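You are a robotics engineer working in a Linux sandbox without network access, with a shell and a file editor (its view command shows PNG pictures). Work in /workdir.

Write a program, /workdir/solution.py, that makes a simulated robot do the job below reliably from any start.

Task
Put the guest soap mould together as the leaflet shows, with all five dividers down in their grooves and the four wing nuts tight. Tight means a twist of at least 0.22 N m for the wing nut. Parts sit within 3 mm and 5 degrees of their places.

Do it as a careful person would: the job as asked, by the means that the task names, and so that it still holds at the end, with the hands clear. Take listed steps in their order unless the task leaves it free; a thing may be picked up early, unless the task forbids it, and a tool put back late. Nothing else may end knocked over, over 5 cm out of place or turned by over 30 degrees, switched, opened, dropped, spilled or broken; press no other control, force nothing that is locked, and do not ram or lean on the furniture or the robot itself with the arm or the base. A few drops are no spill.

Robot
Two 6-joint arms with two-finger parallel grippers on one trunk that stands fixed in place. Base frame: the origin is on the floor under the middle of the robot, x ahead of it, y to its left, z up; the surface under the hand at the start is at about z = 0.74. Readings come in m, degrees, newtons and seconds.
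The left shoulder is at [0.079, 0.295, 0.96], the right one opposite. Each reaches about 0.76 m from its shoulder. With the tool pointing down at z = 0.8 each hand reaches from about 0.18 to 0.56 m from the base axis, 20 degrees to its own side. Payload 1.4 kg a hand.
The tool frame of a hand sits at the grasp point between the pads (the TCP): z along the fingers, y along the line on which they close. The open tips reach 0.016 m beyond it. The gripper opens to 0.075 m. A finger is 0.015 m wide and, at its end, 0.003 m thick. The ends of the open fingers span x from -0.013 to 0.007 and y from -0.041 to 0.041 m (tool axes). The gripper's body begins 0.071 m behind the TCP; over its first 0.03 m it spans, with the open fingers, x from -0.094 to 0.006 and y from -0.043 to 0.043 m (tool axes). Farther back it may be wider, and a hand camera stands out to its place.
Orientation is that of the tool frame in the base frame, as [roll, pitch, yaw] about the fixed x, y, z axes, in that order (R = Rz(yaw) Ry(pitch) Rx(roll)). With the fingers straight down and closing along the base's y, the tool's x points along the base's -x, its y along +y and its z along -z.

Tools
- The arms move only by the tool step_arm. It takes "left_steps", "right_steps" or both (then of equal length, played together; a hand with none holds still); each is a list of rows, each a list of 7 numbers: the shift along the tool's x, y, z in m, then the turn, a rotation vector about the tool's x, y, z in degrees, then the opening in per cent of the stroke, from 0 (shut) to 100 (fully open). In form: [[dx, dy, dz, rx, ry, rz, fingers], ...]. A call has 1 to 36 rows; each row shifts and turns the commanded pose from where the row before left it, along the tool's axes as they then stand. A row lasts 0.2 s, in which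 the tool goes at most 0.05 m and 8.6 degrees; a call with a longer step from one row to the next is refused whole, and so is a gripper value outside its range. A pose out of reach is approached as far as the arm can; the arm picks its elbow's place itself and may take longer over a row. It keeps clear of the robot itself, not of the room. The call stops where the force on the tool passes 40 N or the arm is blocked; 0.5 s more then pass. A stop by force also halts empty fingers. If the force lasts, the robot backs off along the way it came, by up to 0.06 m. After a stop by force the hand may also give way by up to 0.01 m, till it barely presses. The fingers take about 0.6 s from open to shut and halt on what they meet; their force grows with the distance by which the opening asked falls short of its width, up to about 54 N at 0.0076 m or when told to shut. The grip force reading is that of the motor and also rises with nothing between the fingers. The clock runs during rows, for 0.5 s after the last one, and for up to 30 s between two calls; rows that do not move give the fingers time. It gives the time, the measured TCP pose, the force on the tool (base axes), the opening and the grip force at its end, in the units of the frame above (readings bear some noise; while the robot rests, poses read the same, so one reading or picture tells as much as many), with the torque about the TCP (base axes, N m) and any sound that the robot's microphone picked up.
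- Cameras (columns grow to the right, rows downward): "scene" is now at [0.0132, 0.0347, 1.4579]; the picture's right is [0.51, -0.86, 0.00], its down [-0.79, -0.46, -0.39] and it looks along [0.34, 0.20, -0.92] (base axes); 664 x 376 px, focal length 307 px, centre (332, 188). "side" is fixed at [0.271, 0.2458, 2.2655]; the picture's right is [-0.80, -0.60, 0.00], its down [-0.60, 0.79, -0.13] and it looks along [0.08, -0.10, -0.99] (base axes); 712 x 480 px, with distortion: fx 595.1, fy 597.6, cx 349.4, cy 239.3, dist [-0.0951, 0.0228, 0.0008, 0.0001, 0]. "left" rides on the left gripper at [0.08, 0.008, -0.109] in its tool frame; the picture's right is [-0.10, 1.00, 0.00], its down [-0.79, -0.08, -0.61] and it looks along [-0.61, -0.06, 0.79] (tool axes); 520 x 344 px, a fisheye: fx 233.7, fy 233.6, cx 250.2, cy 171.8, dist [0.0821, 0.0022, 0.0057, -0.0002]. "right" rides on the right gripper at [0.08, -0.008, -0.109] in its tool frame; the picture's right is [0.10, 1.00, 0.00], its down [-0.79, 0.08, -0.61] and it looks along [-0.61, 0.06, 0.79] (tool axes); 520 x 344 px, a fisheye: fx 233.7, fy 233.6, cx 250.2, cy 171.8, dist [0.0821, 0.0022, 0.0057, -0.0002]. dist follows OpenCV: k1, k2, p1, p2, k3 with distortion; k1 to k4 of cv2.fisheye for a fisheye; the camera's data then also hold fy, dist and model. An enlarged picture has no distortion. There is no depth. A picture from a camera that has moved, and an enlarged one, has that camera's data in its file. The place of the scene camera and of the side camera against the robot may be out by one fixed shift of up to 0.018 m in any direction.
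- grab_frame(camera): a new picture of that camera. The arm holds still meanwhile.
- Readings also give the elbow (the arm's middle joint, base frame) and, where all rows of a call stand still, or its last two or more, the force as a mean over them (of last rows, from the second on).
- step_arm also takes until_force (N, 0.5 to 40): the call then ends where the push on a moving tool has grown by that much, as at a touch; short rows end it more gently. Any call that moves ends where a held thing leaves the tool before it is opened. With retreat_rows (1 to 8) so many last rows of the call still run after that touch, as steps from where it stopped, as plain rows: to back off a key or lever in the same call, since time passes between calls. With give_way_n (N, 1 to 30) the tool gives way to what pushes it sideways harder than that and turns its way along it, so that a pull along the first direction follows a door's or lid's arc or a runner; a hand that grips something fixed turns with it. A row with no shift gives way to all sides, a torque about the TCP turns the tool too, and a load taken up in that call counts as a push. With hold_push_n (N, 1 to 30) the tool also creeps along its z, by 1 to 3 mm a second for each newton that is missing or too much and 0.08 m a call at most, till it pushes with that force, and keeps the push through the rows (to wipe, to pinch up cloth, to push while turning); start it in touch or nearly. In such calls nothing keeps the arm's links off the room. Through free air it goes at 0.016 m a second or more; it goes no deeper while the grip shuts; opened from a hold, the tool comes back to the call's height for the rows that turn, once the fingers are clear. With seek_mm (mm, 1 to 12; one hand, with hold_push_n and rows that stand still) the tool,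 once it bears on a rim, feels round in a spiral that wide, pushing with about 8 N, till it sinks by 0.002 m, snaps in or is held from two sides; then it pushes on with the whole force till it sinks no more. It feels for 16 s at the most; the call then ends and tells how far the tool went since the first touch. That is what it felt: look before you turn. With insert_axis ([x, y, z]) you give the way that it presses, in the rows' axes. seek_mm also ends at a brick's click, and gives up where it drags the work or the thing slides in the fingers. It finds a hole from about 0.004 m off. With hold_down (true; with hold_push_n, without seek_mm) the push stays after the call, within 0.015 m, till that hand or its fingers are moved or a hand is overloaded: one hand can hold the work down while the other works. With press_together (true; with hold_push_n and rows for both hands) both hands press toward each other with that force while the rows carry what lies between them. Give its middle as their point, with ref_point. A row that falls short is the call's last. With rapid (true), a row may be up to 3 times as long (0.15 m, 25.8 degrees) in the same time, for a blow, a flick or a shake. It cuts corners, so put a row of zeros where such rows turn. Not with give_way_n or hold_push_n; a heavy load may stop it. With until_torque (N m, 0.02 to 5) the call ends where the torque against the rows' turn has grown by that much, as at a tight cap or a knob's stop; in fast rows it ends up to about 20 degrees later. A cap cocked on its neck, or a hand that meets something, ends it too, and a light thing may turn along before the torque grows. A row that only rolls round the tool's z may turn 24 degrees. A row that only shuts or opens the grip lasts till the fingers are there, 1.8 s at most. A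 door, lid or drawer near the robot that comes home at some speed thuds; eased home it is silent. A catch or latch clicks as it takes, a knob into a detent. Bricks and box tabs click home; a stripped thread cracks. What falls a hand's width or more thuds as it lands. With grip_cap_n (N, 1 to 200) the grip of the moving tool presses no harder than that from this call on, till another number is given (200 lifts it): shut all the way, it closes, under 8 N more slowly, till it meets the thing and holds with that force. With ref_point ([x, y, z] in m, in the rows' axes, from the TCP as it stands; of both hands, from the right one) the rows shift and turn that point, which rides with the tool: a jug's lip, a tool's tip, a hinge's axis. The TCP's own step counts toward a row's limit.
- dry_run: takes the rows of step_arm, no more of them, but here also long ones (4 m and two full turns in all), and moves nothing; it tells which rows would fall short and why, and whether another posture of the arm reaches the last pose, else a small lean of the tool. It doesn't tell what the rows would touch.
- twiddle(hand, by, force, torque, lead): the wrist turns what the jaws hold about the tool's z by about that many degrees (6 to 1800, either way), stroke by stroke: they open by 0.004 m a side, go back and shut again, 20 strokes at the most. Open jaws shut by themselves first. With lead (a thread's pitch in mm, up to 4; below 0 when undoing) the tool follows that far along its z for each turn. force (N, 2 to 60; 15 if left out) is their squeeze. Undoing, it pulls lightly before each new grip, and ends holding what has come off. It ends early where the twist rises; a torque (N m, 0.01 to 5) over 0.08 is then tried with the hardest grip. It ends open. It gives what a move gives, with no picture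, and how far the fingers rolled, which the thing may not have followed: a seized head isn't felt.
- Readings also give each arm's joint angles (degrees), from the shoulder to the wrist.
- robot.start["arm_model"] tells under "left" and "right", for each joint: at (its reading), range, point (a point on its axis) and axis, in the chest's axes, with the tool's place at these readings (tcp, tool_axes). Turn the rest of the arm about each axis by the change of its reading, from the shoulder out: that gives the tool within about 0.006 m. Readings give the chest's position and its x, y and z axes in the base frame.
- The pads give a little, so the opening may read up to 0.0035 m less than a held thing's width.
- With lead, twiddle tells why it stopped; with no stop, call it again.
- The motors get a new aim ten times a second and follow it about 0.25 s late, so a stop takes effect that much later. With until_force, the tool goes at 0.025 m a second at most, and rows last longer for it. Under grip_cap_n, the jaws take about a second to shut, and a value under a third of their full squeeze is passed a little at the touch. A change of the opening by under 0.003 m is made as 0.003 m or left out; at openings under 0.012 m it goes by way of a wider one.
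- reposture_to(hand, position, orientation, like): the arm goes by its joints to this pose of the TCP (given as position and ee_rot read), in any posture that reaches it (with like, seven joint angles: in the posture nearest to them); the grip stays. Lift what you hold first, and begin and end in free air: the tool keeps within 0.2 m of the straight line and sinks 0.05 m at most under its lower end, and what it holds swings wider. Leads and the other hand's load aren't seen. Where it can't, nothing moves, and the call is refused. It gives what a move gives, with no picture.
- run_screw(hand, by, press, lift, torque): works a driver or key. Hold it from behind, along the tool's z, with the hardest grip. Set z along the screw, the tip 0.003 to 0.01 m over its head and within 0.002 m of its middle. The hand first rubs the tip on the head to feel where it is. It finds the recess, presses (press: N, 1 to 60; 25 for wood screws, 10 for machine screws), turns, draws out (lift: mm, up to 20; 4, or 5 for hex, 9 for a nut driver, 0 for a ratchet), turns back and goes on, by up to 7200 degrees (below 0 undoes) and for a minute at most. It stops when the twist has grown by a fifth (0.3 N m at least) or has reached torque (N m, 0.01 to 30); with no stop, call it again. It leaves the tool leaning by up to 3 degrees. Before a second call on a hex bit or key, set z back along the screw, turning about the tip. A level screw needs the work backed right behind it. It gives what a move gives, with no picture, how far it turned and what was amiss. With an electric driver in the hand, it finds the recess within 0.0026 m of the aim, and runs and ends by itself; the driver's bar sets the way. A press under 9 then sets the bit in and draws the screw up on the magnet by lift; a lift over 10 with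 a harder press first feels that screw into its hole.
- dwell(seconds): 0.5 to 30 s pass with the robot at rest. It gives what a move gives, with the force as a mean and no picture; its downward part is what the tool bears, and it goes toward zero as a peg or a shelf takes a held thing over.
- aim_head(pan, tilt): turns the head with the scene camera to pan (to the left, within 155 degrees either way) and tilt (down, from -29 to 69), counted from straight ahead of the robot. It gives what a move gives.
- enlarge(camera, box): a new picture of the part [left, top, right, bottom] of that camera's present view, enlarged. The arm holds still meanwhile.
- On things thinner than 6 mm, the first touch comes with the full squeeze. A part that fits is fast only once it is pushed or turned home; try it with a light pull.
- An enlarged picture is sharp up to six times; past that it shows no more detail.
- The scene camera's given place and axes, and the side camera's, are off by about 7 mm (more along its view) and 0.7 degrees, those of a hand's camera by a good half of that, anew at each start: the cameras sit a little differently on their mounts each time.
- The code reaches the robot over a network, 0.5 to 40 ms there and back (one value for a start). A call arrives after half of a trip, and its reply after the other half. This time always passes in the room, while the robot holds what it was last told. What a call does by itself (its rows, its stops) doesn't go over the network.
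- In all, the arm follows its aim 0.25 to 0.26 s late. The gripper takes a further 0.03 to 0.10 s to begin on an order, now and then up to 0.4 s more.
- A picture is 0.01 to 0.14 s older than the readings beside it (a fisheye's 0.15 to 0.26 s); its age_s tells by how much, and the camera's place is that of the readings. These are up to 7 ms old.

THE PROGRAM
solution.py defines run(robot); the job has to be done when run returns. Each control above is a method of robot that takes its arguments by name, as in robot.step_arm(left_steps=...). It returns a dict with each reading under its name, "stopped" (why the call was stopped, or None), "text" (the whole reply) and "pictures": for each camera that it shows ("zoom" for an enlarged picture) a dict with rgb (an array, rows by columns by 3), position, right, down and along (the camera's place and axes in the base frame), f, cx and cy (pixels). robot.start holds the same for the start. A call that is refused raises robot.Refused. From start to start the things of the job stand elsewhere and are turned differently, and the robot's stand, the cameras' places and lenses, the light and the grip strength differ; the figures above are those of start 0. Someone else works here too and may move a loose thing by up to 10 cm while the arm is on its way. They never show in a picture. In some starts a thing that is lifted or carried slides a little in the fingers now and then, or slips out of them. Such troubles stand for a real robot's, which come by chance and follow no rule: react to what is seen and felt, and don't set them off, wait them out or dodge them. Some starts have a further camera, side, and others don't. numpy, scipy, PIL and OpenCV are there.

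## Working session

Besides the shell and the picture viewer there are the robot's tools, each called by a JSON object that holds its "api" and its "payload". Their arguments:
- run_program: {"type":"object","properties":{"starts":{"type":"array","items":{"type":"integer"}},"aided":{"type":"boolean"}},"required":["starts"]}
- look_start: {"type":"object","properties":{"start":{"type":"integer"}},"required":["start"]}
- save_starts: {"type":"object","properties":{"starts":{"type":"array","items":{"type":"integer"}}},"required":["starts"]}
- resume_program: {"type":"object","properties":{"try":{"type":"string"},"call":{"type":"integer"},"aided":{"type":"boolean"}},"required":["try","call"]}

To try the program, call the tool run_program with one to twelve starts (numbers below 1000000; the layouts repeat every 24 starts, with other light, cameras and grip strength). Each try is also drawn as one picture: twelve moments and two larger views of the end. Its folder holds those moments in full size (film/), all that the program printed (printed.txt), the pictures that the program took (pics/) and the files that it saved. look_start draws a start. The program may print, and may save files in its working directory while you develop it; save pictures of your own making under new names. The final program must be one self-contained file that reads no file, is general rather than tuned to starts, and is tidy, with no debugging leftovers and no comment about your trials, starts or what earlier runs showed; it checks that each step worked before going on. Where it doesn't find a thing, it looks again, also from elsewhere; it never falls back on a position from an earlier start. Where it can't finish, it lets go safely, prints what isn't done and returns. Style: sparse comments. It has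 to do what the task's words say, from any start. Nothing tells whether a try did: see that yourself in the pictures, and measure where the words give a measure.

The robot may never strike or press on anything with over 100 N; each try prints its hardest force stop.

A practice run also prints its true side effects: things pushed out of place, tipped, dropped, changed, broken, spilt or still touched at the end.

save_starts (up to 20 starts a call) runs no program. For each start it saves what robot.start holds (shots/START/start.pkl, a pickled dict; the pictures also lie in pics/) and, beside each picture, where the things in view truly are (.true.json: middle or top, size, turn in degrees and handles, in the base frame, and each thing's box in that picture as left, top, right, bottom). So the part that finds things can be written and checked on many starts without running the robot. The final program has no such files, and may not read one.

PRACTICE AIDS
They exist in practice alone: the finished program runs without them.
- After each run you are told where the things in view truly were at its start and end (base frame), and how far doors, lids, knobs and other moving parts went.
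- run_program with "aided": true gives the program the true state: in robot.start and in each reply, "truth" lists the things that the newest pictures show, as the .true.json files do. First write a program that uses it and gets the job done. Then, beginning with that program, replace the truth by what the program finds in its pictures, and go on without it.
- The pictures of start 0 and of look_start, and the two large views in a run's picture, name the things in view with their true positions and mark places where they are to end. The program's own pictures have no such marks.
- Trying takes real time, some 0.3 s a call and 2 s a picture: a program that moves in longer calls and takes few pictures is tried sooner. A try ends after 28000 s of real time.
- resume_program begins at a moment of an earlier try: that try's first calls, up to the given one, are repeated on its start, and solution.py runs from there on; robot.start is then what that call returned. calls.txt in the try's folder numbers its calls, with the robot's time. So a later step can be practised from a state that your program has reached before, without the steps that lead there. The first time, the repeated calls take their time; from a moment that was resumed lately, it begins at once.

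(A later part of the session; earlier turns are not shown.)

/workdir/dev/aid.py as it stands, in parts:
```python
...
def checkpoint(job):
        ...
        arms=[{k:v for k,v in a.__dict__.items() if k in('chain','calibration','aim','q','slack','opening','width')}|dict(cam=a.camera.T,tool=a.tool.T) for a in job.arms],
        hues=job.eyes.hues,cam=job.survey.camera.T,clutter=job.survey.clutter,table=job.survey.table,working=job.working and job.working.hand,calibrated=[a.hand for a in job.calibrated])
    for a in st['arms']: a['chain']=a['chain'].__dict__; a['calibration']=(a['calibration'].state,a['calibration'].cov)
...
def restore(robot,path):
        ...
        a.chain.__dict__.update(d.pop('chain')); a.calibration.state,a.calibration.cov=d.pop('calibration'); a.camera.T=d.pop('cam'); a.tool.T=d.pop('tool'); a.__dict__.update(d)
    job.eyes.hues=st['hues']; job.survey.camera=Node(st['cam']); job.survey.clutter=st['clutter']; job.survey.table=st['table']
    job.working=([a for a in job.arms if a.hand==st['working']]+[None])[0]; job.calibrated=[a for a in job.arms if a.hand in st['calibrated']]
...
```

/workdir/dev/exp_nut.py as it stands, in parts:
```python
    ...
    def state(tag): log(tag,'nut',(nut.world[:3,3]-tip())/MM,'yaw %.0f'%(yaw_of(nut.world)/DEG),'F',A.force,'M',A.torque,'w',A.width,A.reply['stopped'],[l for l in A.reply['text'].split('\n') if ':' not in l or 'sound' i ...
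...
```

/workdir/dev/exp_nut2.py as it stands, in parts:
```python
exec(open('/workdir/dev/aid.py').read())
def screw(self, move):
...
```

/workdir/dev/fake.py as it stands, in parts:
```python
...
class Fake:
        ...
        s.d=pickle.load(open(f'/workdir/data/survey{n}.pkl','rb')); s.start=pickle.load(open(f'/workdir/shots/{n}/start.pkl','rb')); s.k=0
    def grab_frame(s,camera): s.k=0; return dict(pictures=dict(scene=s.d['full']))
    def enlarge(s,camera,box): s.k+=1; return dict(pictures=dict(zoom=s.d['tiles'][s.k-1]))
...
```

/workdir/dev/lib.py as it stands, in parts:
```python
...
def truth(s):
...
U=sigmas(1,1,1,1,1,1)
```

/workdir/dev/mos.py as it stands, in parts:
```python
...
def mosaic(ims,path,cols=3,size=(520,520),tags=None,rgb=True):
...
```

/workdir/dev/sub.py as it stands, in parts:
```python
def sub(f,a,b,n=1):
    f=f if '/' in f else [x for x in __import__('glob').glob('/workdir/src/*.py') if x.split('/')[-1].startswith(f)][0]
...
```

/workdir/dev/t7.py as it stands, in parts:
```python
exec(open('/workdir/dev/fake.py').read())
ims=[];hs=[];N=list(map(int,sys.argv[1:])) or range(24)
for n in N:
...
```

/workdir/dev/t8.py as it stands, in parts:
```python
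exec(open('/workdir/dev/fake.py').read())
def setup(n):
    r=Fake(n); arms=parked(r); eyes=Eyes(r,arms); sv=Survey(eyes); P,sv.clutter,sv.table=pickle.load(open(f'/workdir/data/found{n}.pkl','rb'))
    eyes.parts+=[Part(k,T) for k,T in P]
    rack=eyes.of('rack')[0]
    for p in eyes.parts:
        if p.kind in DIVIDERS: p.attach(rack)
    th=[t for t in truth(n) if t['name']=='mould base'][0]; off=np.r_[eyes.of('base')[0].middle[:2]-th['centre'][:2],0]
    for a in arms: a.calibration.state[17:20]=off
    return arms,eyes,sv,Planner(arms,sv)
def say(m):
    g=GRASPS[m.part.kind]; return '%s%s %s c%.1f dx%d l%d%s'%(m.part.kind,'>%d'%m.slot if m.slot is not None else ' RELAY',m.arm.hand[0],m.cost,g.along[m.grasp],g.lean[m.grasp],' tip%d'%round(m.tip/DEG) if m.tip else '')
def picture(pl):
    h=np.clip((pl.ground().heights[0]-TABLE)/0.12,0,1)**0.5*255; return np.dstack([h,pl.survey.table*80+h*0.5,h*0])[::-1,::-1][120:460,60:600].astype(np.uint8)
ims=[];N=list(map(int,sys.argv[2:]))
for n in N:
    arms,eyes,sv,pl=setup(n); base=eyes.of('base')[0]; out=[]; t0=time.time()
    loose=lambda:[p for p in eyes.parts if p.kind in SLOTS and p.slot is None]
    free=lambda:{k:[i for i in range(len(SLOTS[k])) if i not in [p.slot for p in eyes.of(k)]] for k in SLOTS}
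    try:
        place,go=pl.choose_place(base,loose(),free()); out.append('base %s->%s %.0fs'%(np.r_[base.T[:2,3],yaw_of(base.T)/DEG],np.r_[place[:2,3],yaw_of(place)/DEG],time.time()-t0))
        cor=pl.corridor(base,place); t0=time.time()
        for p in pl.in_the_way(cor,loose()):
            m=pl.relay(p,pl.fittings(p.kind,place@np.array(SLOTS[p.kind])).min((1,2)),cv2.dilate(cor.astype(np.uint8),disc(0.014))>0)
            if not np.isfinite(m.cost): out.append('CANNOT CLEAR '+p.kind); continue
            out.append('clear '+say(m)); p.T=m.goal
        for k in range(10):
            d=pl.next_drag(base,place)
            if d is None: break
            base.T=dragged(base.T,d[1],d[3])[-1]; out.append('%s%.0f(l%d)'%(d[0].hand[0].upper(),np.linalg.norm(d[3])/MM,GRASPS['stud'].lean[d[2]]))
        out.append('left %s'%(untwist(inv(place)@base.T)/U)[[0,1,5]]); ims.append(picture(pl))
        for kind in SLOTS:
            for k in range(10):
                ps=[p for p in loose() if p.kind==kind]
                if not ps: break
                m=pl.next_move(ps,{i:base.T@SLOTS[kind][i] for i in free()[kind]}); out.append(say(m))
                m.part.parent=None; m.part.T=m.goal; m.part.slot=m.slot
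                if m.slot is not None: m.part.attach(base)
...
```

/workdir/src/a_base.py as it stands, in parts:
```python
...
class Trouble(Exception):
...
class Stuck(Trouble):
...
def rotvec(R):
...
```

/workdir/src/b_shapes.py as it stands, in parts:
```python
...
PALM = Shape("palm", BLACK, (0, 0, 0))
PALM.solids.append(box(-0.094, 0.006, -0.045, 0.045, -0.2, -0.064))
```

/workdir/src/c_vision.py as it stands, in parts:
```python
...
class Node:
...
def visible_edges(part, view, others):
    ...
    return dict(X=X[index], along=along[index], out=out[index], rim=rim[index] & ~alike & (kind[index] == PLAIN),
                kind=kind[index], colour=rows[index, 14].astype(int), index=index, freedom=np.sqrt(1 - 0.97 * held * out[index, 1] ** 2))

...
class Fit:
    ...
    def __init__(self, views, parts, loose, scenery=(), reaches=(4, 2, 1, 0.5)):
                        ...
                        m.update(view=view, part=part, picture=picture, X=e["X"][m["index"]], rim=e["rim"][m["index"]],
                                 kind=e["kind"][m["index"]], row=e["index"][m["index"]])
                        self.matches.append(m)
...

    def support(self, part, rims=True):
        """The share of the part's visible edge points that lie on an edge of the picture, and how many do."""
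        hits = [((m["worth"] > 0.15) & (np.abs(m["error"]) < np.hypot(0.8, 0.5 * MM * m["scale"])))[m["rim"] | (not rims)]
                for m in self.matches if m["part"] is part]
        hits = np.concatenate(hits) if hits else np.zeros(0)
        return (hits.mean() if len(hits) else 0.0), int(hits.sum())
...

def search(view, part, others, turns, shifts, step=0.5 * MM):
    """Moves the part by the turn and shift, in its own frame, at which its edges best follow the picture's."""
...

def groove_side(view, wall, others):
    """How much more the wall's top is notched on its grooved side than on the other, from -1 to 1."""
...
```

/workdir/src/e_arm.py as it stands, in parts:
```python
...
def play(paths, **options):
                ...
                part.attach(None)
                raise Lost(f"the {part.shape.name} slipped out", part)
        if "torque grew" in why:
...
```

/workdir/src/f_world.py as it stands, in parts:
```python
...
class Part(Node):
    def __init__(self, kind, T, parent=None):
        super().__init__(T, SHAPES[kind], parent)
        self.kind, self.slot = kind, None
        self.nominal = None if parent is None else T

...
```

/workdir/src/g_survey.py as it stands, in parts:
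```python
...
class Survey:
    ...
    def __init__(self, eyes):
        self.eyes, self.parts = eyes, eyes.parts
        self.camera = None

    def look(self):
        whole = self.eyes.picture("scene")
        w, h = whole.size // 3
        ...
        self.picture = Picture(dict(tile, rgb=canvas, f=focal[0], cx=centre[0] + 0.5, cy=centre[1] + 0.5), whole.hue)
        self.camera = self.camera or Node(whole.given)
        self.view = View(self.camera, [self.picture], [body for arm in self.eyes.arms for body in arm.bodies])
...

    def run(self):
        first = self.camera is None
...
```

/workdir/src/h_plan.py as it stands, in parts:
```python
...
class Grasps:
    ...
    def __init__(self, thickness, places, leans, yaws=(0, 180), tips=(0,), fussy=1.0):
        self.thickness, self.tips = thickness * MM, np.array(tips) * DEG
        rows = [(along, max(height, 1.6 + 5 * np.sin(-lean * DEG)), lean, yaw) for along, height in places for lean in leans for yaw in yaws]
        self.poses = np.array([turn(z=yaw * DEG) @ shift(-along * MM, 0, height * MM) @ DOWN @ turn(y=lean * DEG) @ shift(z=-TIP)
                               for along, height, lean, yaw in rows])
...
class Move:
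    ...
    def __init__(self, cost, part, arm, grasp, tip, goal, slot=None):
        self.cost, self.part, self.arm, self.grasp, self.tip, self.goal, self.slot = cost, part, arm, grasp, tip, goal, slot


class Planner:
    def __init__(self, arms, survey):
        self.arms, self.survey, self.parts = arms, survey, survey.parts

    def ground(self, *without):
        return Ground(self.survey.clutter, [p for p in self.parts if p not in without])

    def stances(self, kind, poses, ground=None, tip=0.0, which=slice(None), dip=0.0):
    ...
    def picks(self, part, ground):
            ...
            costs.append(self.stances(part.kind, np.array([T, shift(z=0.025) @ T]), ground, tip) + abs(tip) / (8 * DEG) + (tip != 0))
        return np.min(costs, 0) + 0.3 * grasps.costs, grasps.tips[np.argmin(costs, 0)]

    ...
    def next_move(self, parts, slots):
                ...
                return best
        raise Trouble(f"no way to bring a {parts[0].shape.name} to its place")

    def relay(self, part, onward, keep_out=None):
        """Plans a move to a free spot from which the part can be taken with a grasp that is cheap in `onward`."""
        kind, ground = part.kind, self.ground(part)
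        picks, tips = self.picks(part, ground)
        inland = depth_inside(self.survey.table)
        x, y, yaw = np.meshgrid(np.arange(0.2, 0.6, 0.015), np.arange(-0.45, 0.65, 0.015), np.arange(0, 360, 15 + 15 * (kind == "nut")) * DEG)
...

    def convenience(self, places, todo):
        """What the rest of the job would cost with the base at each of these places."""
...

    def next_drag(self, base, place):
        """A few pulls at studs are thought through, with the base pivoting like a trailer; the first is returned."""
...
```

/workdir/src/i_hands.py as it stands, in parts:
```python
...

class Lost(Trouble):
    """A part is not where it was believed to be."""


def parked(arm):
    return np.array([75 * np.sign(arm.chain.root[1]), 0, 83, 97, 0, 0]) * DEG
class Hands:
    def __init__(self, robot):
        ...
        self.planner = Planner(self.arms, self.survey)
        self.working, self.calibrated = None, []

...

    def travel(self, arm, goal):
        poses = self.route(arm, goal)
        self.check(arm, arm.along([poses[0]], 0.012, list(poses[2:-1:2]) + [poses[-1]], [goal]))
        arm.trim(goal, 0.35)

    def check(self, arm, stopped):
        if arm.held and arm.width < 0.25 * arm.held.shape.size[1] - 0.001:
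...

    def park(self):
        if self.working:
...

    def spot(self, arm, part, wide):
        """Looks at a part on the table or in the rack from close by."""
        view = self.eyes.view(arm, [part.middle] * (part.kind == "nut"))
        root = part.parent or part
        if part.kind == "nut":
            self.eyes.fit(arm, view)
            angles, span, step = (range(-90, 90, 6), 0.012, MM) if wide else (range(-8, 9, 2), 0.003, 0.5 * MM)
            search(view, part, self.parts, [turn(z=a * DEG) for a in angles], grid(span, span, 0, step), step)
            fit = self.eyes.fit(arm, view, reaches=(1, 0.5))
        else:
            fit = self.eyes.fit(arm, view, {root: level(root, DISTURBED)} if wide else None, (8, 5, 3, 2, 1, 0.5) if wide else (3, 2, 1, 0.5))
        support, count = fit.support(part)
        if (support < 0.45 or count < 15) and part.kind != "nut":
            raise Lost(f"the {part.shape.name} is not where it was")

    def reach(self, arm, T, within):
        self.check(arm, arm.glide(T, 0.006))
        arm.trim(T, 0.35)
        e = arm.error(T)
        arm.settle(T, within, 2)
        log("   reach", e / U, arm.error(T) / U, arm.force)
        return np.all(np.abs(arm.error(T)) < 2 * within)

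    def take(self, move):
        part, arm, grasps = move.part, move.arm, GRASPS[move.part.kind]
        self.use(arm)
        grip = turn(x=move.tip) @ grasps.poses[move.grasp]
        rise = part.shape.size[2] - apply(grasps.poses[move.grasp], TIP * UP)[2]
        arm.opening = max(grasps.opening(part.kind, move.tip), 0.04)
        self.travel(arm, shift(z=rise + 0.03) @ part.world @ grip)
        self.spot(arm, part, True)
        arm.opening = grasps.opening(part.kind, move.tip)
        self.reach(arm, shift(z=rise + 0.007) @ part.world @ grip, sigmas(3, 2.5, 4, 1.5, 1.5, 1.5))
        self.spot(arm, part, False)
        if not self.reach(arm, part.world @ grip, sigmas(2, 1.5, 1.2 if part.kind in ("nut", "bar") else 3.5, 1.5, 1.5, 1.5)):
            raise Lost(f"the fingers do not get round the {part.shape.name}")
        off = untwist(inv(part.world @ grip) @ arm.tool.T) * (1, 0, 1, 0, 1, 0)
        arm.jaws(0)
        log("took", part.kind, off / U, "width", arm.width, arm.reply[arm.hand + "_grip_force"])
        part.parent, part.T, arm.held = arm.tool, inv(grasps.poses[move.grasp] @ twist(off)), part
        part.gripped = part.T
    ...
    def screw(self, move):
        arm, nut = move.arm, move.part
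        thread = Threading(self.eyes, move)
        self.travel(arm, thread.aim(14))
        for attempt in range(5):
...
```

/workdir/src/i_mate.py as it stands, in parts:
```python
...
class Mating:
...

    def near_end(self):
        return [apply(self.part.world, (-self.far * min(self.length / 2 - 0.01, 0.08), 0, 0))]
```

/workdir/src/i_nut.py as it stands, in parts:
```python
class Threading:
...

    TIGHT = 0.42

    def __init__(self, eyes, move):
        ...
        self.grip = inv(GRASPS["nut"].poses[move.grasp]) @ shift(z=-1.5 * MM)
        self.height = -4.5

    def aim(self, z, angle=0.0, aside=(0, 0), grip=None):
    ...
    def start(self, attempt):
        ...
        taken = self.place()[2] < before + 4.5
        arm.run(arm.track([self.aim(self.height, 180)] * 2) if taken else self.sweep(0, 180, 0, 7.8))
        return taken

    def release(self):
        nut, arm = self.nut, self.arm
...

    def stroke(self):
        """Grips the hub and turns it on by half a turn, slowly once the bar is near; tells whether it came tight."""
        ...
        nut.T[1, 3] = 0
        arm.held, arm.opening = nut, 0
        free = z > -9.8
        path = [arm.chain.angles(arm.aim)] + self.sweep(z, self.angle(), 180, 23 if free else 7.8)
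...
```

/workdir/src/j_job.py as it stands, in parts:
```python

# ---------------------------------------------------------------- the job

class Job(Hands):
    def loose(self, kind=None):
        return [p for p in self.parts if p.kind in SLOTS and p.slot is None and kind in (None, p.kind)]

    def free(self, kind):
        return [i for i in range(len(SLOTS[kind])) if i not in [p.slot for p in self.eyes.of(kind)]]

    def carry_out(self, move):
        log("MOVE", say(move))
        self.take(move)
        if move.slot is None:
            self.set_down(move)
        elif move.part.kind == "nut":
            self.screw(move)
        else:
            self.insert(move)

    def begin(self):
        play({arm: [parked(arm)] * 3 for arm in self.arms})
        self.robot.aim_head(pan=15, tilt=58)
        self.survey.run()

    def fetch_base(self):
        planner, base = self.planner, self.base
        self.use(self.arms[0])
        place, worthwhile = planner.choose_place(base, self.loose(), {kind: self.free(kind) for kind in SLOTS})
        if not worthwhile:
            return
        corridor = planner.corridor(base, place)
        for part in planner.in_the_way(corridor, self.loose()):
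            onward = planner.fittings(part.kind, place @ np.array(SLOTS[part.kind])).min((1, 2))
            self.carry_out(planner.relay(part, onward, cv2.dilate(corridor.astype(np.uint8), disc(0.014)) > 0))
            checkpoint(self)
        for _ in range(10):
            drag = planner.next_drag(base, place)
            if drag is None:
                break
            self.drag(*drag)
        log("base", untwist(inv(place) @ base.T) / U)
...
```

```bash
cd /workdir; python3 - <<'E'
exec(open('/workdir/dev/sub.py').read())
# ---- vision
s=open('src/c_vision.py').read()
a=s.index('def search('); b=s.index('def groove_side')
s=s[:a]+'''def search(view, part, others, turns, shifts, step=0.5 * MM, picture=-1, lengthwise=1.0, reluctance=0.0):
    """Moves the part, and what it carries, by the turn and shift in its own frame at which its edges best follow the picture's."""
    picture, start = view.pictures[picture], part.T
    frame = inv(view.camera.world) @ part.world
    field = cv2.GaussianBlur(picture.grain, (0, 0), max(0.5, 0.4 * step * picture.focal[0] / np.linalg.norm(frame[:3, 3])))
    group = [(part, np.eye(4))] + [(p, p.T) for p in others if p.parent is part]
    best = (-1.0, start)
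    for R in turns:
        part.T = start @ R
        edges = [(frame @ R @ T, visible_edges(p, view, others)) for p, T in group]
        X = np.vstack([apply(T, e["X"]) for T, e in edges])
        along = np.vstack([e["along"] @ T[:3, :3].T for T, e in edges])
        weights = np.concatenate([np.where(np.abs(e["along"][:, 0]) > 0.99, lengthwise, 1.0) for _, e in edges])
        X, along, weights = (v[::1 + len(weights) // 400] for v in (X, along, weights))
        if len(X) > 10:
            t = unit(picture.project(X + 1e-4 * along) - picture.project(X))
            uv = picture.project(X + (shifts @ frame[:3, :3].T)[:, None]).astype(np.float32)
            found = cv2.remap(field, uv[..., 0], uv[..., 1], cv2.INTER_LINEAR)
            score = (found[..., 0] * (t[:, 1] ** 2 - t[:, 0] ** 2) - found[..., 1] * 2 * t[:, 0] * t[:, 1]) @ weights
            score /= max(picture.inside(picture.project(X)) @ weights, 10)
            score -= reluctance * np.sqrt(np.linalg.norm(shifts, axis=1) / 0.01 + np.linalg.norm(rotvec(R[:3, :3])) / (6 * DEG))
            best = max(best, (score.max(), start @ pose(p=shifts[score.argmax()]) @ R), key=lambda b: b[0])
    part.T = best[1]
    return best[0]


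def turns_about(point, axis, degrees):
    return [pose(p=point) @ pose(rot(np.multiply(axis, a * DEG))) @ pose(p=np.negative(point)) for a in degrees]


'''+s[b:]
open('src/c_vision.py','w').write(s)
sub('c_v','''    def support(self, part, rims=True):
        """The share of the part's visible edge points that lie on an edge of the picture, and how many do."""
        hits = [((m["worth"] > 0.15) & (np.abs(m["error"]) < np.hypot(0.8, 0.5 * MM * m["scale"])))[m["rim"] | (not rims)]
                for m in self.matches if m["part"] is part]
''','''    def support(self, *parts, across=False):
        """The share of the parts' outline, or of their crosswise edges, that lies on edges of the picture; and how many points do."""
        hits = [((m["worth"] > 0.15) & (np.abs(m["error"]) < np.hypot(0.8, 0.5 * MM * m["scale"])))[m["across" if across else "rim"]]
                for m in self.matches if m["part"] in parts]
''')
sub('c_v','''kind=e["kind"][m["index"]], row=e["index"][m["index"]])''','''across=np.abs(e["along"][m["index"], 0]) < 0.99)''')
sub('c_v',''', colour=rows[index, 14].astype(int), index=index, freedom''',''', colour=rows[index, 14].astype(int), freedom''')
# ---- shapes
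sub('b_s','''PALM.solids.append(box(-0.094, 0.006, -0.045, 0.045, -0.2, -0.064))''','''PALM.solids.append(box(-0.094, 0.006, -0.045, 0.045, -0.2, -0.064))
MOULD = Shape("mould", WOOD, (248, 176, 72))
MOULD.solids += [MOULD.block()] + [box(k * 0.093, k * 0.124, -0.088, 0.088, 0, 0.088) for k in (-1, 1)]''')
# ---- world
sub('f_w','''        self.kind, self.slot = kind, None
''','''        self.kind, self.slot, self.done = kind, None, False
''')
# ---- survey
s=open('src/g_survey.py').read()
a=s.index('    def run(self):')
s=s[:a]+'''    def review(self):
        """Lines the camera up with the known parts, follows the base and the rack, and forgets what lies loose."""
        parts = [p for p in self.parts if p.kind != "nut" and (p.parent is None or isinstance(p.parent, Part))]
        Fit([self.view], parts, {self.camera: level(self.camera, sigmas(3, 3, 3, 0.5, 0.5, 0.5))}, self.parts, (6, 4, 2, 1))
        self.parts[:] = [p for p in self.parts if p.parent is not None or p.kind in ("base", "rack")]
        for root in [p for p in self.parts if p.parent is None]:
            group = [root] + [p for p in self.parts if p.parent is root]
            support = Fit([self.view], group, {root: SLIDING}, self.parts, (4, 2, 1)).support(*group)[0]
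            if support < 0.55:
                before = root.T
                search(self.view, root, self.parts, turns_about((0, 0, 0), UP, range(-40, 41, 2)), grid(0.12, 0.12, 0, 3 * MM), 3 * MM)
                if Fit([self.view], group, {root: SLIDING}, self.parts, (4, 2, 1)).support(*group)[0] < support + 0.1:
                    root.T = before
            log("  review", root.kind, support)

    def missing(self):
        return [kind for kind, count in COUNTS.items() if len(self.eyes.of(kind)) < count]

    def run(self, pan=15, tilt=58):
        self.look(pan, tilt)
        first = not self.parts
        if not first:
            self.review()
        self.find_table()
        for kind in self.missing():
            if kind not in ("nut", *DIVIDERS):
                self.find(kind)
        if not self.eyes.of("rack"):
            self.find_rack()
        if first and self.parts:
            self.align()
            self.find_table()
        self.mount = inv(self.picture.given) @ self.camera.T
        self.find_nuts()
        self.find_clutter()
'''
open('src/g_survey.py','w').write(s)
sub('g_s','''        self.camera = None

    def look(self):
''','''        self.mount, self.head = np.eye(4), None

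    def look(self, pan, tilt):
        if self.head != (pan, tilt):
            self.eyes.robot.aim_head(pan=pan, tilt=tilt)
            self.head = pan, tilt
''')
sub('g_s','''self.camera = self.camera or Node(whole.given)''','''self.camera = Node(whole.given @ self.mount)''')
# ---- planner
sub('h_p','''        rows = [(along, max(height, 1.6 + 5 * np.sin(-lean * DEG)), lean, yaw) for along, height in places for lean in leans for yaw in yaws]
''','''        rows = [(along, max(height, 1.6 + 5 * np.sin(-lean * DEG)), lean, yaw) for along, height in places for lean in leans for yaw in yaws]
''')
sub('h_p','''self.tip, self.goal, self.slot = cost, part, arm, grasp, tip, goal, slot
''','''self.tip, self.goal, self.slot = cost, part, arm, grasp, tip, goal, slot
        self.origin, self.tries = part.world, 0
''')
sub('h_p','''    def ground(self, *without):
        return Ground(self.survey.clutter, [p for p in self.parts if p not in without])
''','''        self.failures = {kind: np.zeros((2, len(grasps.costs))) for kind, grasps in GRASPS.items()}

    def ground(self, *without, also=()):
        return Ground(self.survey.clutter, [p for p in self.parts if p not in without] + list(also))

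    def discourage(self, move):
        """Makes grasps like that of a move that failed a little dearer."""
        grasps = GRASPS[move.part.kind]
        alike = (grasps.along == grasps.along[move.grasp]) * 0.3 + (grasps.lean == grasps.lean[move.grasp]) * 0.3
        self.failures[move.part.kind][self.arms.index(move.arm)] += 0.2 + alike
''')
sub('h_p','''survey, survey.parts

        self.fail''','''survey, survey.parts
        self.fail''')
sub('h_p','''return np.min(costs, 0) + 0.3 * grasps.costs, grasps''','''return np.min(costs, 0) + 0.3 * grasps.costs + self.failures[part.kind], grasps''')
sub('h_p','''raise Trouble(f"no way to bring''','''raise Stuck(f"no way to bring''')
sub('h_p','''    def relay(self, part, onward, keep_out=None):
        """Plans a move to a free spot from which the part can be taken with a grasp that is cheap in `onward`."""
        kind, ground = part.kind, self.ground(part)
        picks, tips = self.picks(part, ground)
''','''    def relay(self, part, onward, keep_out=None, coming=()):
        """Plans a move to a free spot from which the part can be taken with a grasp that is cheap in `onward`."""
        kind, ground = part.kind, self.ground(part, also=coming)
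        picks, tips = self.picks(part, self.ground(part))
''')
s=open('src/h_plan.py').read()
a=s.index('    def convenience('); b=s.index('    def next_drag(')
s=s[:a]+'''    def convenience(self, places, todo, ground=None):
        """What the rest of the job would cost with the base at each of these places."""
        total = np.zeros(len(places))
        for kind, (picks, slots) in sorted(todo.items(), key=lambda item: item[0] != "nut"):
            ok = np.isfinite(total)
            fittings = self.fittings(kind, places[ok, None] @ np.array([SLOTS[kind][i] for i in slots]), ground)
            if kind in ("nut", "bar") or not picks:
                total[ok] += fittings.min((0, -1, -2)).sum(-1)
            else:
                table = np.array([self.options(kind, costs, fittings) for costs in picks])
                total[ok] += (table.min(0).sum(-1) + table.min(-1).sum(0)) / 2 * (1.5 if kind in DIVIDERS else 1)
        return total

    def corridor(self, base, place):
        mask = np.zeros(self.survey.table.shape, np.uint8)
        paint(mask, np.vstack([apply(T, base.shape.solids[0].corners) for T in (base.world, place)]), 1)
        return cv2.dilate(mask, disc(0.016 if place is not base.world else CELL)) > 0

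    def in_the_way(self, corridor, parts):
        return [p for p in parts if lookup(corridor, apply(p.world, p.shape.rows[::3, :3])).any()]

    def choose_place(self, base, loose, slots):
        """The best place for the base, which may be where it stands."""
        todo = {kind: ([c for c in (self.picks(p, self.ground(*loose))[0] for p in loose if p.kind == kind) if np.isfinite(c.min())], free)
                for kind, free in slots.items() if free}
        mobile = [p for p in self.parts if p is base or p.parent is base or (p in loose and p.parent is None)]
        fixed = self.ground(*mobile)
        inland, rim = depth_inside(self.survey.table), outline("base")
        (x, y), yaw = base.world[:2, 3], yaw_of(base.world)
        steps = np.meshgrid(np.arange(-0.3, 0.065, 0.01), np.arange(-0.16, 0.17, 0.02), np.arange(-20, 21, 10) * DEG)
        dx, dy, dyaw = (v.ravel() for v in steps)
        places = flats(x + dx, y + dy, yaw + dyaw)
        ok = lookup(inland, spread(places, rim)).min(-1) > 0.012
        for t in (0.35, 0.7, 1):
            ok &= fixed.gap(flats(x + t * dx, y + t * dy, yaw + t * dyaw), rim, 0.02 if t == 1 else 0.01) > 0
        places, moving = places[ok], (2 + 8 * np.hypot(dx, 2 * dy) + np.abs(dyaw) / (15 * DEG))[ok]
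        order = np.argsort(moving + self.convenience(places, {"nut": ([], slots["nut"] or [0])}))[:300]
        order = order[np.argsort(moving[order] + self.convenience(places[order], todo))[:100]]
        for i in order:
            moving[i] += sum(1.5 if p.kind in WALLS else 0.8 for p in self.in_the_way(self.corridor(base, places[i]), loose))
        best = (np.inf, base.world)
        for cost, place in [(0, base.world)] + [(moving[i], places[i]) for i in order]:
            if cost + self.convenience(place[None], todo)[0] < best[0] - 0.3:
                later = dict(todo)
                for kind in set(DIVIDERS) & set(todo):
                    later[kind] = [self.picks(p, self.ground(*mobile, *loose, also=[Node(place, MOULD)]))[0] for p in loose if p.kind == kind], slots[kind]
                best = min(best, (cost + self.convenience(place[None], later, fixed)[0], place), key=lambda b: b[0])
        return best[1]

    def clearing(self, base, place, loose):
        """A move that clears the base's way, or fetches a part that the mould would box in."""
        corridor = self.corridor(base, place)
        keep_out = cv2.dilate(corridor.astype(np.uint8), disc(0.014)) > 0
        for part in loose:
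            mould = [Node(place, base.shape if part.kind == "long" else MOULD)]
            if part.parent is None:
                now, later = (self.picks(part, ground)[0].min() for ground in (self.ground(part), self.ground(part, base, also=mould)))
                if later > now + RELAY or self.in_the_way(corridor, [part]):
                    move = self.relay(part, self.fittings(part.kind, place @ np.array(SLOTS[part.kind])).min((1, 2)), keep_out, mould)
                    if np.isfinite(move.cost):
                        return move
        return None

'''+s[b:]
open('src/h_plan.py','w').write(s)
sub('h_p','''disc(0.016 if place is not base.world else CELL)''','''disc(0.016 if np.any(place != base.world) else CELL)''')
# ---- hands
s=open('src/i_hands.py').read()
s=s.replace('''class Lost(Trouble):
    """A part is not where it was believed to be."""


''','')
a=s.index('    def travel(self'); b=s.index('    def park(self')
s=s[:a]+'''    def travel(self, arm, goal):
        poses = self.route(arm, goal)
        arm.along([poses[0]], 0.012, list(poses[2:-1:2]) + [poses[-1]], [goal])
        arm.trim(goal, 0.35)

'''+s[b:]
a=s.index('    def spot(self')
s=s[:a]+'''    def spot(self, arm, part, wide):
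        """Looks at a part on the table or in the rack from close by."""
        view = self.eyes.view(arm, [part.middle] * (part.kind == "nut"))
        root = part.parent or part
        if part.kind == "nut":
            self.eyes.fit(arm, view)
            angles, span, step = (range(-90, 90, 6), 0.012, MM) if wide else (range(-8, 9, 2), 0.003, 0.5 * MM)
            score = search(view, part, self.parts, [turn(z=a * DEG) for a in angles], grid(span, span, 0, step), step)
            support, count = self.eyes.fit(arm, view, reaches=(1, 0.5)).support(part)
            log("  spot nut %.2f %.2f/%d" % (score, support, count))
        else:
            fit = self.eyes.fit(arm, view, {root: level(root, DISTURBED)} if wide else None, (8, 5, 3, 2, 1, 0.5) if wide else (3, 2, 1, 0.5))
            support, count = fit.support(part)
            log("  spot %.2f/%d across %.2f/%d" % (support, count, *fit.support(part, across=True)), part.kind in WALLS and groove_side(view, part, self.parts))
        if support < 0.45 or count < 15:
            raise Lost(f"the {part.shape.name} is not where it was")
        return view

    def reach(self, arm, T, within):
        arm.glide(T, 0.006)
        arm.trim(T, 0.35)
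        e = arm.error(T)
        arm.settle(T, within, 2)
        log("   reach", e / U, arm.error(T) / U, arm.force)
        return np.all(np.abs(arm.error(T)) < 2 * within)

    def take(self, move):
        """Picks a part up, unless a close look shows that it faces the other way."""
        part, arm, grasps = move.part, move.arm, GRASPS[move.part.kind]
        self.use(arm)
        grip = turn(x=move.tip) @ grasps.poses[move.grasp]
        rise = part.shape.size[2] - apply(grasps.poses[move.grasp], TIP * UP)[2]
        arm.opening = max(grasps.opening(part.kind, move.tip), 0.04)
        self.travel(arm, shift(z=rise + 0.03) @ part.world @ grip)
        view = self.spot(arm, part, True)
        if part.kind in WALLS and groove_side(view, part, self.parts) < -0.25:
            part.T = part.T @ turn(z=np.pi)
            return
        arm.opening = grasps.opening(part.kind, move.tip)
        self.reach(arm, shift(z=rise + 0.007) @ part.world @ grip, sigmas(3, 2.5, 4, 1.5, 1.5, 1.5))
        self.spot(arm, part, False)
        if not self.reach(arm, part.world @ grip, sigmas(2, 1.5, 1.2 if part.kind in ("nut", "bar") else 3.5, 1.5, 1.5, 1.5)):
            raise Lost(f"the fingers do not get round the {part.shape.name}")
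        off = untwist(inv(part.world @ grip) @ arm.tool.T) * (1, 0, 1, 0, 1, 0)
        arm.jaws(0)
        log("took", part.kind, off / U, "width", arm.width, arm.reply[arm.hand + "_grip_force"])
        thickness = 3.4 * MM if part.kind == "nut" and grasps.along[move.grasp] else grasps.thickness
        if not max(thickness - 5 * MM, MM) < arm.width < thickness + 2.5 * MM:
            raise Lost(f"the fingers missed the {part.shape.name}")
        move.origin = part.world
        part.parent, part.T, arm.held, arm.grasped = arm.tool, inv(grasps.poses[move.grasp] @ twist(off)), part, arm.width
        part.gripped = part.T
        arm.glide(shift(z=0.02) @ arm.tool.T, 0.005)

    def let_go(self, arm, parent=None):
        part = arm.held
        arm.held = None
        part.attach(parent)
        arm.jaws(GRASPS[part.kind].opening(part.kind))

    def study(self, arm, details=()):
        """Looks at the part in the hand, which may have slid, together with what lies below it."""
        part = arm.held
        view = self.eyes.view(arm, details)
        before = part.T
        pivot = apply(inv(part.T), 0.6 * TIP * UP)
        span, step = (0.004, 0.5 * MM) if part.kind == "nut" else (0.02, MM)
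        search(view, part, [part], turns_about(pivot, (0, 1, 0), np.arange(-15, 15.1, 1.5)), grid(span, 0, 0.3 * span + 2 * MM, step), step,
               -(part.kind == "nut"), 0.25, 0.07)
        slid = untwist(inv(before) @ part.T)
        if np.any(np.abs(slid) > sigmas(4.5, 9, 3.5, 9, 3.5, 9)):
            log("  SLID", slid / U)
            part.gripped = part.T
        else:
            part.T = before
        expected = part.gripped @ twist(untwist(inv(part.gripped) @ part.T) * (1, 0, 1, 0, 1, 0))
        fit = self.eyes.fit(arm, view, {part: (sigmas(2, 0.3, 1.0, 0.4, 1.5, 0.5), expected)}, (3, 2, 1, 0.5))
        log("  study", slid[::2] / U[::2], "across %.2f/%d" % fit.support(part, across=True))
        return fit

    def face(self, arm, details):
        """Studies the held part over the mould, and makes sure that the mould is there."""
        support, count = self.study(arm, details).support(self.base, *[p for p in self.parts if p.parent is self.base])
        log("  mould %.2f/%d" % (support, count))
        if support < 0.45:
            raise Lost("the mould is not where it was")

    def set_down(self, move):
        arm, part = move.arm, move.part
        self.travel(arm, shift(z=0.016) @ move.goal @ inv(part.T))
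        self.study(arm, [part.middle] * (part.kind == "nut"))
        self.reach(arm, shift(z=0.006) @ move.goal @ inv(part.T), sigmas(3, 3, 3, 1, 1, 2))
        arm.glide(shift(z=-0.003) @ move.goal @ inv(part.T), 0.003)
        arm.wait()
        log("set down", untwist(inv(move.goal) @ part.world) / U)
        self.let_go(arm)
        part.T = flat(*part.T[:2, 3], yaw_of(part.T))
        arm.glide(shift(z=part.shape.size[2] + 0.01) @ arm.tool.T, 0.008)

    def drag(self, arm, stud, grasp, pull):
        self.use(arm)
        grip = GRASPS["stud"].poses[grasp]

        def at(z=0.0):
            return pose(p=apply(self.base.world, stud) + z * UP) @ grip

        arm.opening = 0.04
        self.travel(arm, at(0.04))
        self.spot(arm, self.base, True)
        arm.opening = GRASPS["stud"].opening("stud")
        self.reach(arm, at(0.024), sigmas(2, 2, 3, 2, 2, 2))
        self.reach(arm, at(), sigmas(1.5, 2, 3, 2, 2, 2))
        arm.jaws(0)
        if arm.width < 2 * MM:
            raise Lost("the fingers missed the stud")
        start = arm.tool.T
        arm.glide(pose(p=pull + 0.008 * unit(pull)) @ start, 0.006)
        arm.wait()
        log("dragged", pull / MM, (arm.tool.T - start)[:3, 3] / MM, "width", arm.width, "force", arm.force)
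        arm.shake(arm.tool.T, 1.2)
        self.base.T = expected = dragged(self.base.T, stud, (arm.tool.T - start)[:3, 3])[-1]
        arm.jaws(GRASPS["stud"].opening("stud"))
        arm.glide(shift(z=0.045) @ arm.tool.T)
        view = self.eyes.view(arm)
        search(view, self.base, self.parts, turns_about(stud, UP, range(-16, 17)), grid(0.008, 0.008, 0, 2 * MM), 2 * MM)
        support, count = self.eyes.fit(arm, view, {self.base: level(self.base, DISTURBED)}).support(self.base)
        log("   base off model", untwist(inv(expected) @ self.base.T) / U, support, count)
        if support < 0.45:
            raise Lost("the base did not follow")

    def insert(self, move):
        arm, part = move.arm, move.part
        mating = Mating(self.eyes, move)
        self.travel(arm, mating.hover())
        for attempt in range(4):
            arm.shake(mating.hover())
            arm.trim(mating.hover(), 0.7)
            self.face(arm, mating.near_end())
            if mating.enter(attempt):
                break
            mating.withdraw()
        else:
            raise Trouble(f"the {part.shape.name} does not go in")
        part.slot, part.nominal = move.slot, SLOTS[part.kind][move.slot] @ mating.way
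        self.let_go(arm, self.base)
        part.T = seat = inv(self.base.world) @ mating.seat()
        arm.glide(shift(z=0.045) @ arm.tool.T, 0.008)
        view = self.eyes.view(arm)
        self.eyes.fit(arm, view, {part: sigmas(1, 1, 2, 1, 1, 0.5)})
        search(view, part, self.parts, turns_about((0, 0, 0), (0, 1, 0), range(-14, 15)), grid(0, 0, 0.014, MM) + 0.012 * UP, MM, 0, 0.25, 0.07)
        fit = self.eyes.fit(arm, view, {part: sigmas(1, 1, 2, 1, 1, 0.5)}, (2, 1, 0.5))
        ends = apply(inv(seat) @ part.T, np.outer((-0.5, 0.5), (mating.length, 0, 0)))
        log("  placed", part.kind, untwist(inv(part.nominal) @ part.T) / U, ends[:, 2] / MM, "%.2f/%d" % fit.support(part), "across %.2f/%d" % fit.support(part, across=True))
        part.done = ends[:, 2].max() < 4.5 * MM and fit.support(part)[0] > 0.4
        if not part.done:
            part.slot = None
            part.attach(None)

    def screw(self, move):
        """Starts the nut in the hand, or takes up one that is on its stud already, and runs it down until it is tight."""
        arm, nut = move.arm, move.part
        thread = Threading(self.eyes, move)
        if arm.held:
            self.travel(arm, thread.aim(14))
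            for attempt in range(4):
                arm.shake(thread.aim(12))
                arm.trim(thread.aim(12), 0.7)
                self.face(arm, [nut.middle])
                if thread.start(attempt):
                    break
            else:
                raise Trouble("the wing nut does not take on its stud")
            nut.slot = move.slot
            thread.swing_back(True)
        else:
            self.use(arm)
            arm.opening = Threading.OPEN
            self.travel(arm, thread.around(35))
            thread.inspect()
            self.reach(arm, thread.around(), sigmas(2, 2, 1.5, 2, 2, 3))
        for stroke in range(20):
            if thread.stroke():
                break
            thread.swing_back(stroke % 4 == 3)
        else:
            raise Trouble("the wing nut does not come tight")
        thread.release()
        arm.wait(3)
        arm.glide(shift(z=0.035) @ arm.tool.T, 0.008)
        thread.inspect()
        nut.done = thread.height < 3 - ENTRY["nut"] / MM
'''
open('src/i_hands.py','w').write(s)
sub('i_m','''    def near_end(self):''','''    def withdraw(self):
        *place, far, near = self.stance()
        lift = max(self.entry + 6 - min(far, near), 0)
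        self.steer((*np.clip(place, -2, 2), far + lift, near + lift, 1 + int(lift / 6)))
        self.arm.glide(self.hover(), 0.005)

    def near_end(self):''')
s=open('src/i_nut.py').read()
a=s.index('    def release(self):'); b=s.index('    def stroke(self):')
s=s[:a]+'''    def seat(self, yaw):
        """Notes where the nut sits on its stud, turned so that the next stroke has most of its range ahead."""
        self.nut.parent, self.nut.T = self.base, flat(*self.stud[:2], yaw - yaw_of(self.base.world), STUD_TOP + self.height * MM)
        if not -20 < self.angle() <= 160:
            self.nut.T = self.nut.T @ turn(z=np.pi)
        self.nut.nominal = self.nut.T

    def around(self, above=0.0):
        return self.aim(self.height + above, self.angle(), grip=self.grip)

    def release(self):
        self.height = max(self.height - 0.5, -ENTRY["nut"] / MM)
        self.arm.held, self.arm.opening = None, self.OPEN
        self.seat(yaw_of(self.nut.world))

    def inspect(self):
        """Finds how high the nut sits and how it is turned."""
        view = self.eyes.view(self.arm, [self.nut.middle])
        self.eyes.fit(self.arm, view)
        shifts = grid(MM, MM, 7 * MM) + (-6 - self.height) * MM * UP
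        score = search(view, self.nut, self.eyes.parts, turns_about((0, 0, 0), UP, range(-90, 90, 5)), shifts, reluctance=0.02)
        fit = self.eyes.fit(self.arm, view, {self.nut: sigmas(0.3, 0.3, 1, 0.5, 0.5, 3)}, (1, 0.5))
        log("  placed nut", self.place(), untwist(inv(self.nut.nominal) @ self.nut.T) / U, "%.2f %.2f/%d" % (score, *fit.support(self.nut)))
        self.height = float(np.clip(self.place()[2], -ENTRY["nut"] / MM, -4.5))
        self.seat(yaw_of(self.nut.world))

    def swing_back(self, look):
        arm, end = self.arm, self.angle()
        self.release()
        arm.run([arm.chain.angles(arm.aim)] + self.sweep(self.height, end, self.angle(), 23, self.grip), rapid=True)
        arm.trim(self.around(), 0.3)
        if look:
            self.eyes.fit(arm, self.eyes.view(arm))
        e = arm.error(self.around())
        arm.settle(self.around(), sigmas(2.5, 2.5, 2, 2.5, 2.5, 4), 2)
        log("   back", e / U)

'''+s[b:]
s=s.replace('    TIGHT = 0.42\n','    TIGHT, OPEN = 0.42, 0.054\n').replace('self.height = -4.5\n','self.height = -4.5 if move.arm.held else self.place()[2]\n',1)
s=s.replace('arm.held, arm.opening = nut, 0\n','arm.held, arm.grasped, arm.opening = nut, 0.018, 0\n')
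s=s.replace('''        arm.run(arm.track([self.aim(self.height, 180)] * 2) if taken else self.sweep(0, 180, 0, 7.8))
        return taken''','''        if taken:
            arm.run(arm.track([self.aim(self.height, 180)] * 2))
        else:
            arm.run(self.sweep(0, 180, 0, 7.8))
            arm.glide(self.aim(12), 0.004)
        return taken''')
open('src/i_nut.py','w').write(s)
sub('h_p','''    def relay(self, part''','''    def retightening(self, nut):
        fittings = self.fittings("nut", nut.parent.world @ SLOTS["nut"][nut.slot], self.ground(nut))
        a, way, g = np.unravel_index(fittings.argmin(), fittings.shape)
        if not np.isfinite(fittings.min()):
            raise Stuck("a wing nut on its stud is out of reach")
        return Move(fittings.min(), nut, self.arms[a], g, 0, nut.parent.world @ SLOTS["nut"][nut.slot] @ approaches("nut")[way, 1], nut.slot)

    def relay(self, part''')
open('src/j_job.py','w').write('''

# ---------------------------------------------------------------- the job

class Job(Hands):
    PATIENCE = 16

    def __init__(self, robot):
        super().__init__(robot)
        self.move = self.place = None
        self.pulls_left = 0

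    def loose(self, kind=None):
        return [p for p in self.parts if p.kind in SLOTS and p.slot is None and kind in (None, p.kind)]

    def free(self, kind):
        return [i for i in range(len(SLOTS[kind])) if i not in [p.slot for p in self.eyes.of(kind)]]

    def undone(self):
        counts = {kind: len(slots) - sum(p.done for p in self.eyes.of(kind)) for kind, slots in SLOTS.items()}
        return {kind: n for kind, n in counts.items() if n}

    def take_stock(self):
        """Gets the arms out of the picture and looks over the table, from more sides while anything is missing."""
        arm = self.working
        if arm:
            if arm.held and arm.held.slot is not None:
                self.thread.release()
            if not arm.held:
                arm.jaws(min(max(arm.opening, arm.width + 0.014), STROKE))
            arm.glide(shift(z=0.03) @ arm.tool.T, 0.006)
            self.park()
        for pan, tilt in ((15, 58), (-15, 55), (42, 55), (10, 45)):
            self.survey.run(pan, tilt)
            log("STOCK", self.survey.missing(), [(p.kind, p.middle[:2].round(3).tolist()) for p in self.loose() if p.parent is None])
            if not self.survey.missing():
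                return
        if not self.eyes.of("base"):
            raise Stuck("the mould base is not to be found")

    def deliver(self, move):
        move.tries += 1
        if move.tries > 2 and move.part.kind not in DIVIDERS:
            move.slot, move.goal = None, move.origin
        if move.slot is None:
            self.set_down(move)
        elif move.part.kind == "nut":
            self.screw(move)
        else:
            self.insert(move)

    def carry_out(self, move):
        log("MOVE", say(move))
        self.move = move
        self.take(move)
        if move.arm.held:
            self.deliver(move)

    def fetch_base(self):
        """Takes one step toward having the base within easy reach of both arms; tells whether one was needed."""
        planner, base = self.planner, self.base
        if self.place is None:
            self.use(self.arms[0])
            self.place, self.pulls_left = planner.choose_place(base, self.loose(), {kind: self.free(kind) for kind in SLOTS}), 12
            log("PLACE", untwist(inv(base.T) @ self.place) / U)
        if not self.pulls_left:
            return False
        if np.linalg.norm(apply(self.place, STUDS) - apply(base.T, STUDS), axis=1).mean() < 0.012:
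            self.place = base.T
        move = planner.clearing(base, self.place, self.loose())
        drag = None if move else planner.next_drag(base, self.place)
        if move:
            self.carry_out(move)
        elif drag:
            self.pulls_left -= 1
            self.drag(*drag)
        elif np.any(self.place != base.T):
            log("base", untwist(inv(self.place) @ base.T) / U)
            self.place = base.T
        else:
            self.pulls_left = 0
        return True

    def step(self):
        if self.move and self.move.arm.held:
            return self.deliver(self.move)
        self.move = None
        checkpoint(self)
        if self.fetch_base():
            return
        kind = next(iter(self.undone()))
        started = [p for p in self.eyes.of(kind) if p.slot is not None and not p.done]
        if started:
            self.move = self.planner.retightening(started[0])
            self.screw(self.move)
        elif self.loose(kind):
            self.carry_out(self.planner.next_move(self.loose(kind), {i: self.base.world @ SLOTS[kind][i] for i in self.free(kind)}))
        else:
            raise Lost(f"a {SHAPES[kind].name} is missing")

    def work(self):
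        play({arm: [parked(arm)] * 3 for arm in self.arms})
        unsure, troubles = True, 0
        for _ in range(90):
            try:
                if unsure:
                    self.take_stock()
                unsure = False
                if not self.undone():
                    break
                self.step()
            except Trouble as trouble:
                log("TROUBLE", trouble.args[0])
                unsure, troubles = True, troubles + 1
                if troubles > self.PATIENCE:
                    break
                if isinstance(trouble, Stuck):
                    self.place = None
                elif self.move:
                    self.planner.discourage(self.move)
        self.park()
''')
sub('i_h','''        thread = Threading(self.eyes, move)
''','''        thread = self.thread = Threading(self.eyes, move)
''')
sub('i_h','''        self.working, self.calibrated = None, []''','''        self.working, self.thread, self.calibrated = None, None, []''')
sub('e_a''' if 0 else 'e_a','''raise Lost(f"the {part.shape.name} slipped out", part)''','''raise Lost(f"the {part.shape.name} slipped out")''')
# dev
sub('/workdir/dev/fake.py','''    def grab_frame''','''    def aim_head(s,**k): pass
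    def grab_frame''')
sub('/workdir/dev/aid.py',"""hues=job.eyes.hues,cam=job.survey.camera.T,""","""done=[p.done for p in job.parts],place=job.place,pulls=job.pulls_left,mount=job.survey.mount,head=job.survey.head,hues=job.eyes.hues,cam=job.survey.camera.T,""")
sub('/workdir/dev/aid.py',"""    job.eyes.hues=st['hues'];""","""    for p,d in zip(job.parts,st.get('done',[p.slot is not None for p in job.parts])): p.done=d
    job.place,job.pulls_left,job.survey.mount,job.survey.head=st.get('place',job.base.T),st.get('pulls',0),st.get('mount',np.eye(4)),st.get('head')
    job.eyes.hues=st['hues'];""")
open('dev/t8.py','w').write('''exec(open('/workdir/dev/fake.py').read())
def log(*a): out.append(' '.join(str(v) for v in a))
def checkpoint(j): pass
def say(m):
    g=GRASPS[m.part.kind]; return '%s%s %s c%.1f dx%d l%d%s'%(m.part.kind,'>%d'%m.slot if m.slot is not None else ' RELAY',m.arm.hand[0],m.cost,g.along[m.grasp],g.lean[m.grasp],' tip%d'%round(m.tip/DEG) if m.tip else '')
class Sim(Job):
    def use(s,a): pass
    def carry_out(s,m):
        if m.cost>1.5 or m.slot is None: out.append(say(m))
        p=m.part; p.parent=None; p.T=m.goal; p.slot=m.slot
        if m.slot is not None: p.attach(s.base); p.done=True
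    def drag(s,a,stud,g,pull): s.base.T=dragged(s.base.T,stud,pull)[-1]; out.append('%s%.0f'%(a.hand[0].upper(),np.linalg.norm(pull)/MM))
def setup(n):
    r=Fake(n); j=Sim(r); sv=j.survey; P,sv.clutter,sv.table=pickle.load(open(f'/workdir/data/found{n}.pkl','rb'))
    j.parts+=[Part(k,T) for k,T in P]
    for p in j.parts:
        if p.kind in DIVIDERS: p.attach(j.eyes.of('rack')[0])
    th=[t for t in truth(n) if t['name']=='mould base'][0]; off=np.r_[j.base.middle[:2]-th['centre'][:2],0]
    for a in j.arms: a.calibration.state[17:20]=off
    return j
def picture(pl):
    h=np.clip((pl.ground().heights[0]-TABLE)/0.12,0,1)**0.5*255; return np.dstack([h,pl.survey.table*80+h*0.5,h*0])[::-1,::-1][120:460,60:600].astype(np.uint8)
out=[]
if __name__=='__main__' and len(sys.argv)>2:
  ims=[];N=list(map(int,sys.argv[2:]))
  for n in N:
    j=setup(n); out=[]; t0=time.time()
    try:
        for k in range(70):
            if not j.undone(): break
            j.step()
        else: out.append('ENDLESS')
    except Trouble as e: out.append('TROUBLE %s'%e)
    ims.append(picture(j.planner))
    print(n,'%.0fs'%(time.time()-t0),np.r_[j.base.T[:2,3],yaw_of(j.base.T)/DEG],' | '.join(o for o in out if o[:4] not in('PLAC','base')),flush=True)
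  mosaic(ims,f'/workdir/pics/{sys.argv[1]}.png',cols=4,size=(430,270),tags=N)
''')
sub('/workdir/dev/t7.py',"ims=[];hs=[]","def log(*a): pass\nims=[];hs=[]")
E
export OMP_NUM_THREADS=1; (python3 dev/t7.py $(seq 0 11) > /tmp/a.txt 2>&1 &  python3 dev/t7.py $(seq 12 23) > /tmp/b.txt 2>&1; wait); cat /tmp/a.txt /tmp/b.txt | cut -c1-150
```

```text
0 12.5s n 17 miss [] off [ 9.06 -8.85  0.31] bad [] cam [0.29 0.49] 5
1 13.0s n 17 miss [] off [13.98  7.35  0.33] bad [('short', -5, -1, 0)] cam [0.24 0.35] 9
2 12.8s n 17 miss [] off [-16.58   0.01  -0.06] bad [] cam [ 0.59 -0.35] 18
3 13.5s n 17 miss [] off [-12.8   -2.27  -0.3 ] bad [] cam [-0.18 -0.24] 2
4 14.5s n 17 miss [] off [  5.8  -11.25  -0.43] bad [('nut', 0, -2, -29)] cam [-0.51  0.09] 22
5 13.2s n 17 miss [] off [-18.14   4.83   0.15] bad [] cam [-0.27 -0.55] -6
6 13.3s n 17 miss [] off [ -8.78 -10.79   0.39] bad [] cam [ 0.25 -0.18] 10
7 12.6s n 17 miss [] off [ 3.61 -2.73 -0.6 ] bad [('nut', -1, -1, 15)] cam [-0.68  0.3 ] 5
8 11.7s n 17 miss [] off [-6.08 -6.03 -0.22] bad [('short', 5, 2, -1)] cam [ 0.66 -0.38] 19
9 10.7s n 17 miss [] off [10.28  3.65 -0.01] bad [] cam [-0.35  0.27] 13
10 11.8s n 17 miss [] off [11.63  6.28  0.18] bad [] cam [0.12 0.12] -4
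11 12.4s n 17 miss [] off [-16.32   2.51   0.5 ] bad [] cam [0.35 0.13] -8
12 12.4s n 17 miss [] off [ 10.72 -13.54   0.12] bad [] cam [-0.09  0.07] 16
13 12.5s n 17 miss [] off [15.85  4.62  0.39] bad [] cam [-0.25 -0.65] 22
14 13.0s n 17 miss [] off [-5.89 -3.9  -0.3 ] bad [('short', 5, 0, 0)] cam [-0.23 -0.07] 8
15 13.7s n 17 miss [] off [-11.25  -6.41   0.02] bad [] cam [0.06 0.26] 12
16 12.3s n 17 miss [] off [13.47  2.95  0.44] bad [] cam [-0.29  0.47] 7
17 15.6s n 17 miss [] off [ 1.2  -7.82 -0.27] bad [] cam [ 0.18 -0.37] 6
18 13.1s n 17 miss [] off [ 0.98 -1.47 -0.34] bad [] cam [ 0.58 -0.39] 6
19 12.9s n 17 miss [] off [-6.31 -3.59  0.49] bad [('nut', 0, -1, 29)] cam [-0.54  0.42] 21
20 13.0s n 17 miss [] off [ 4.3  -0.32  0.  ] bad [('nut', 0, -2, 17)] cam [-0.16 -0.04] 15
21 11.2s n 17 miss [] off [-15.94   2.78  -0.54] bad [] cam [-0.26 -0.03] 2
22 12.1s n 17 miss [] off [-10.84 -11.76  -0.03] bad [] cam [-0.04 -0.33] -2
23 11.1s n 17 miss [] off [-9.21  1.84 -0.02] bad [] cam [-0.15  0.  ] -11
```

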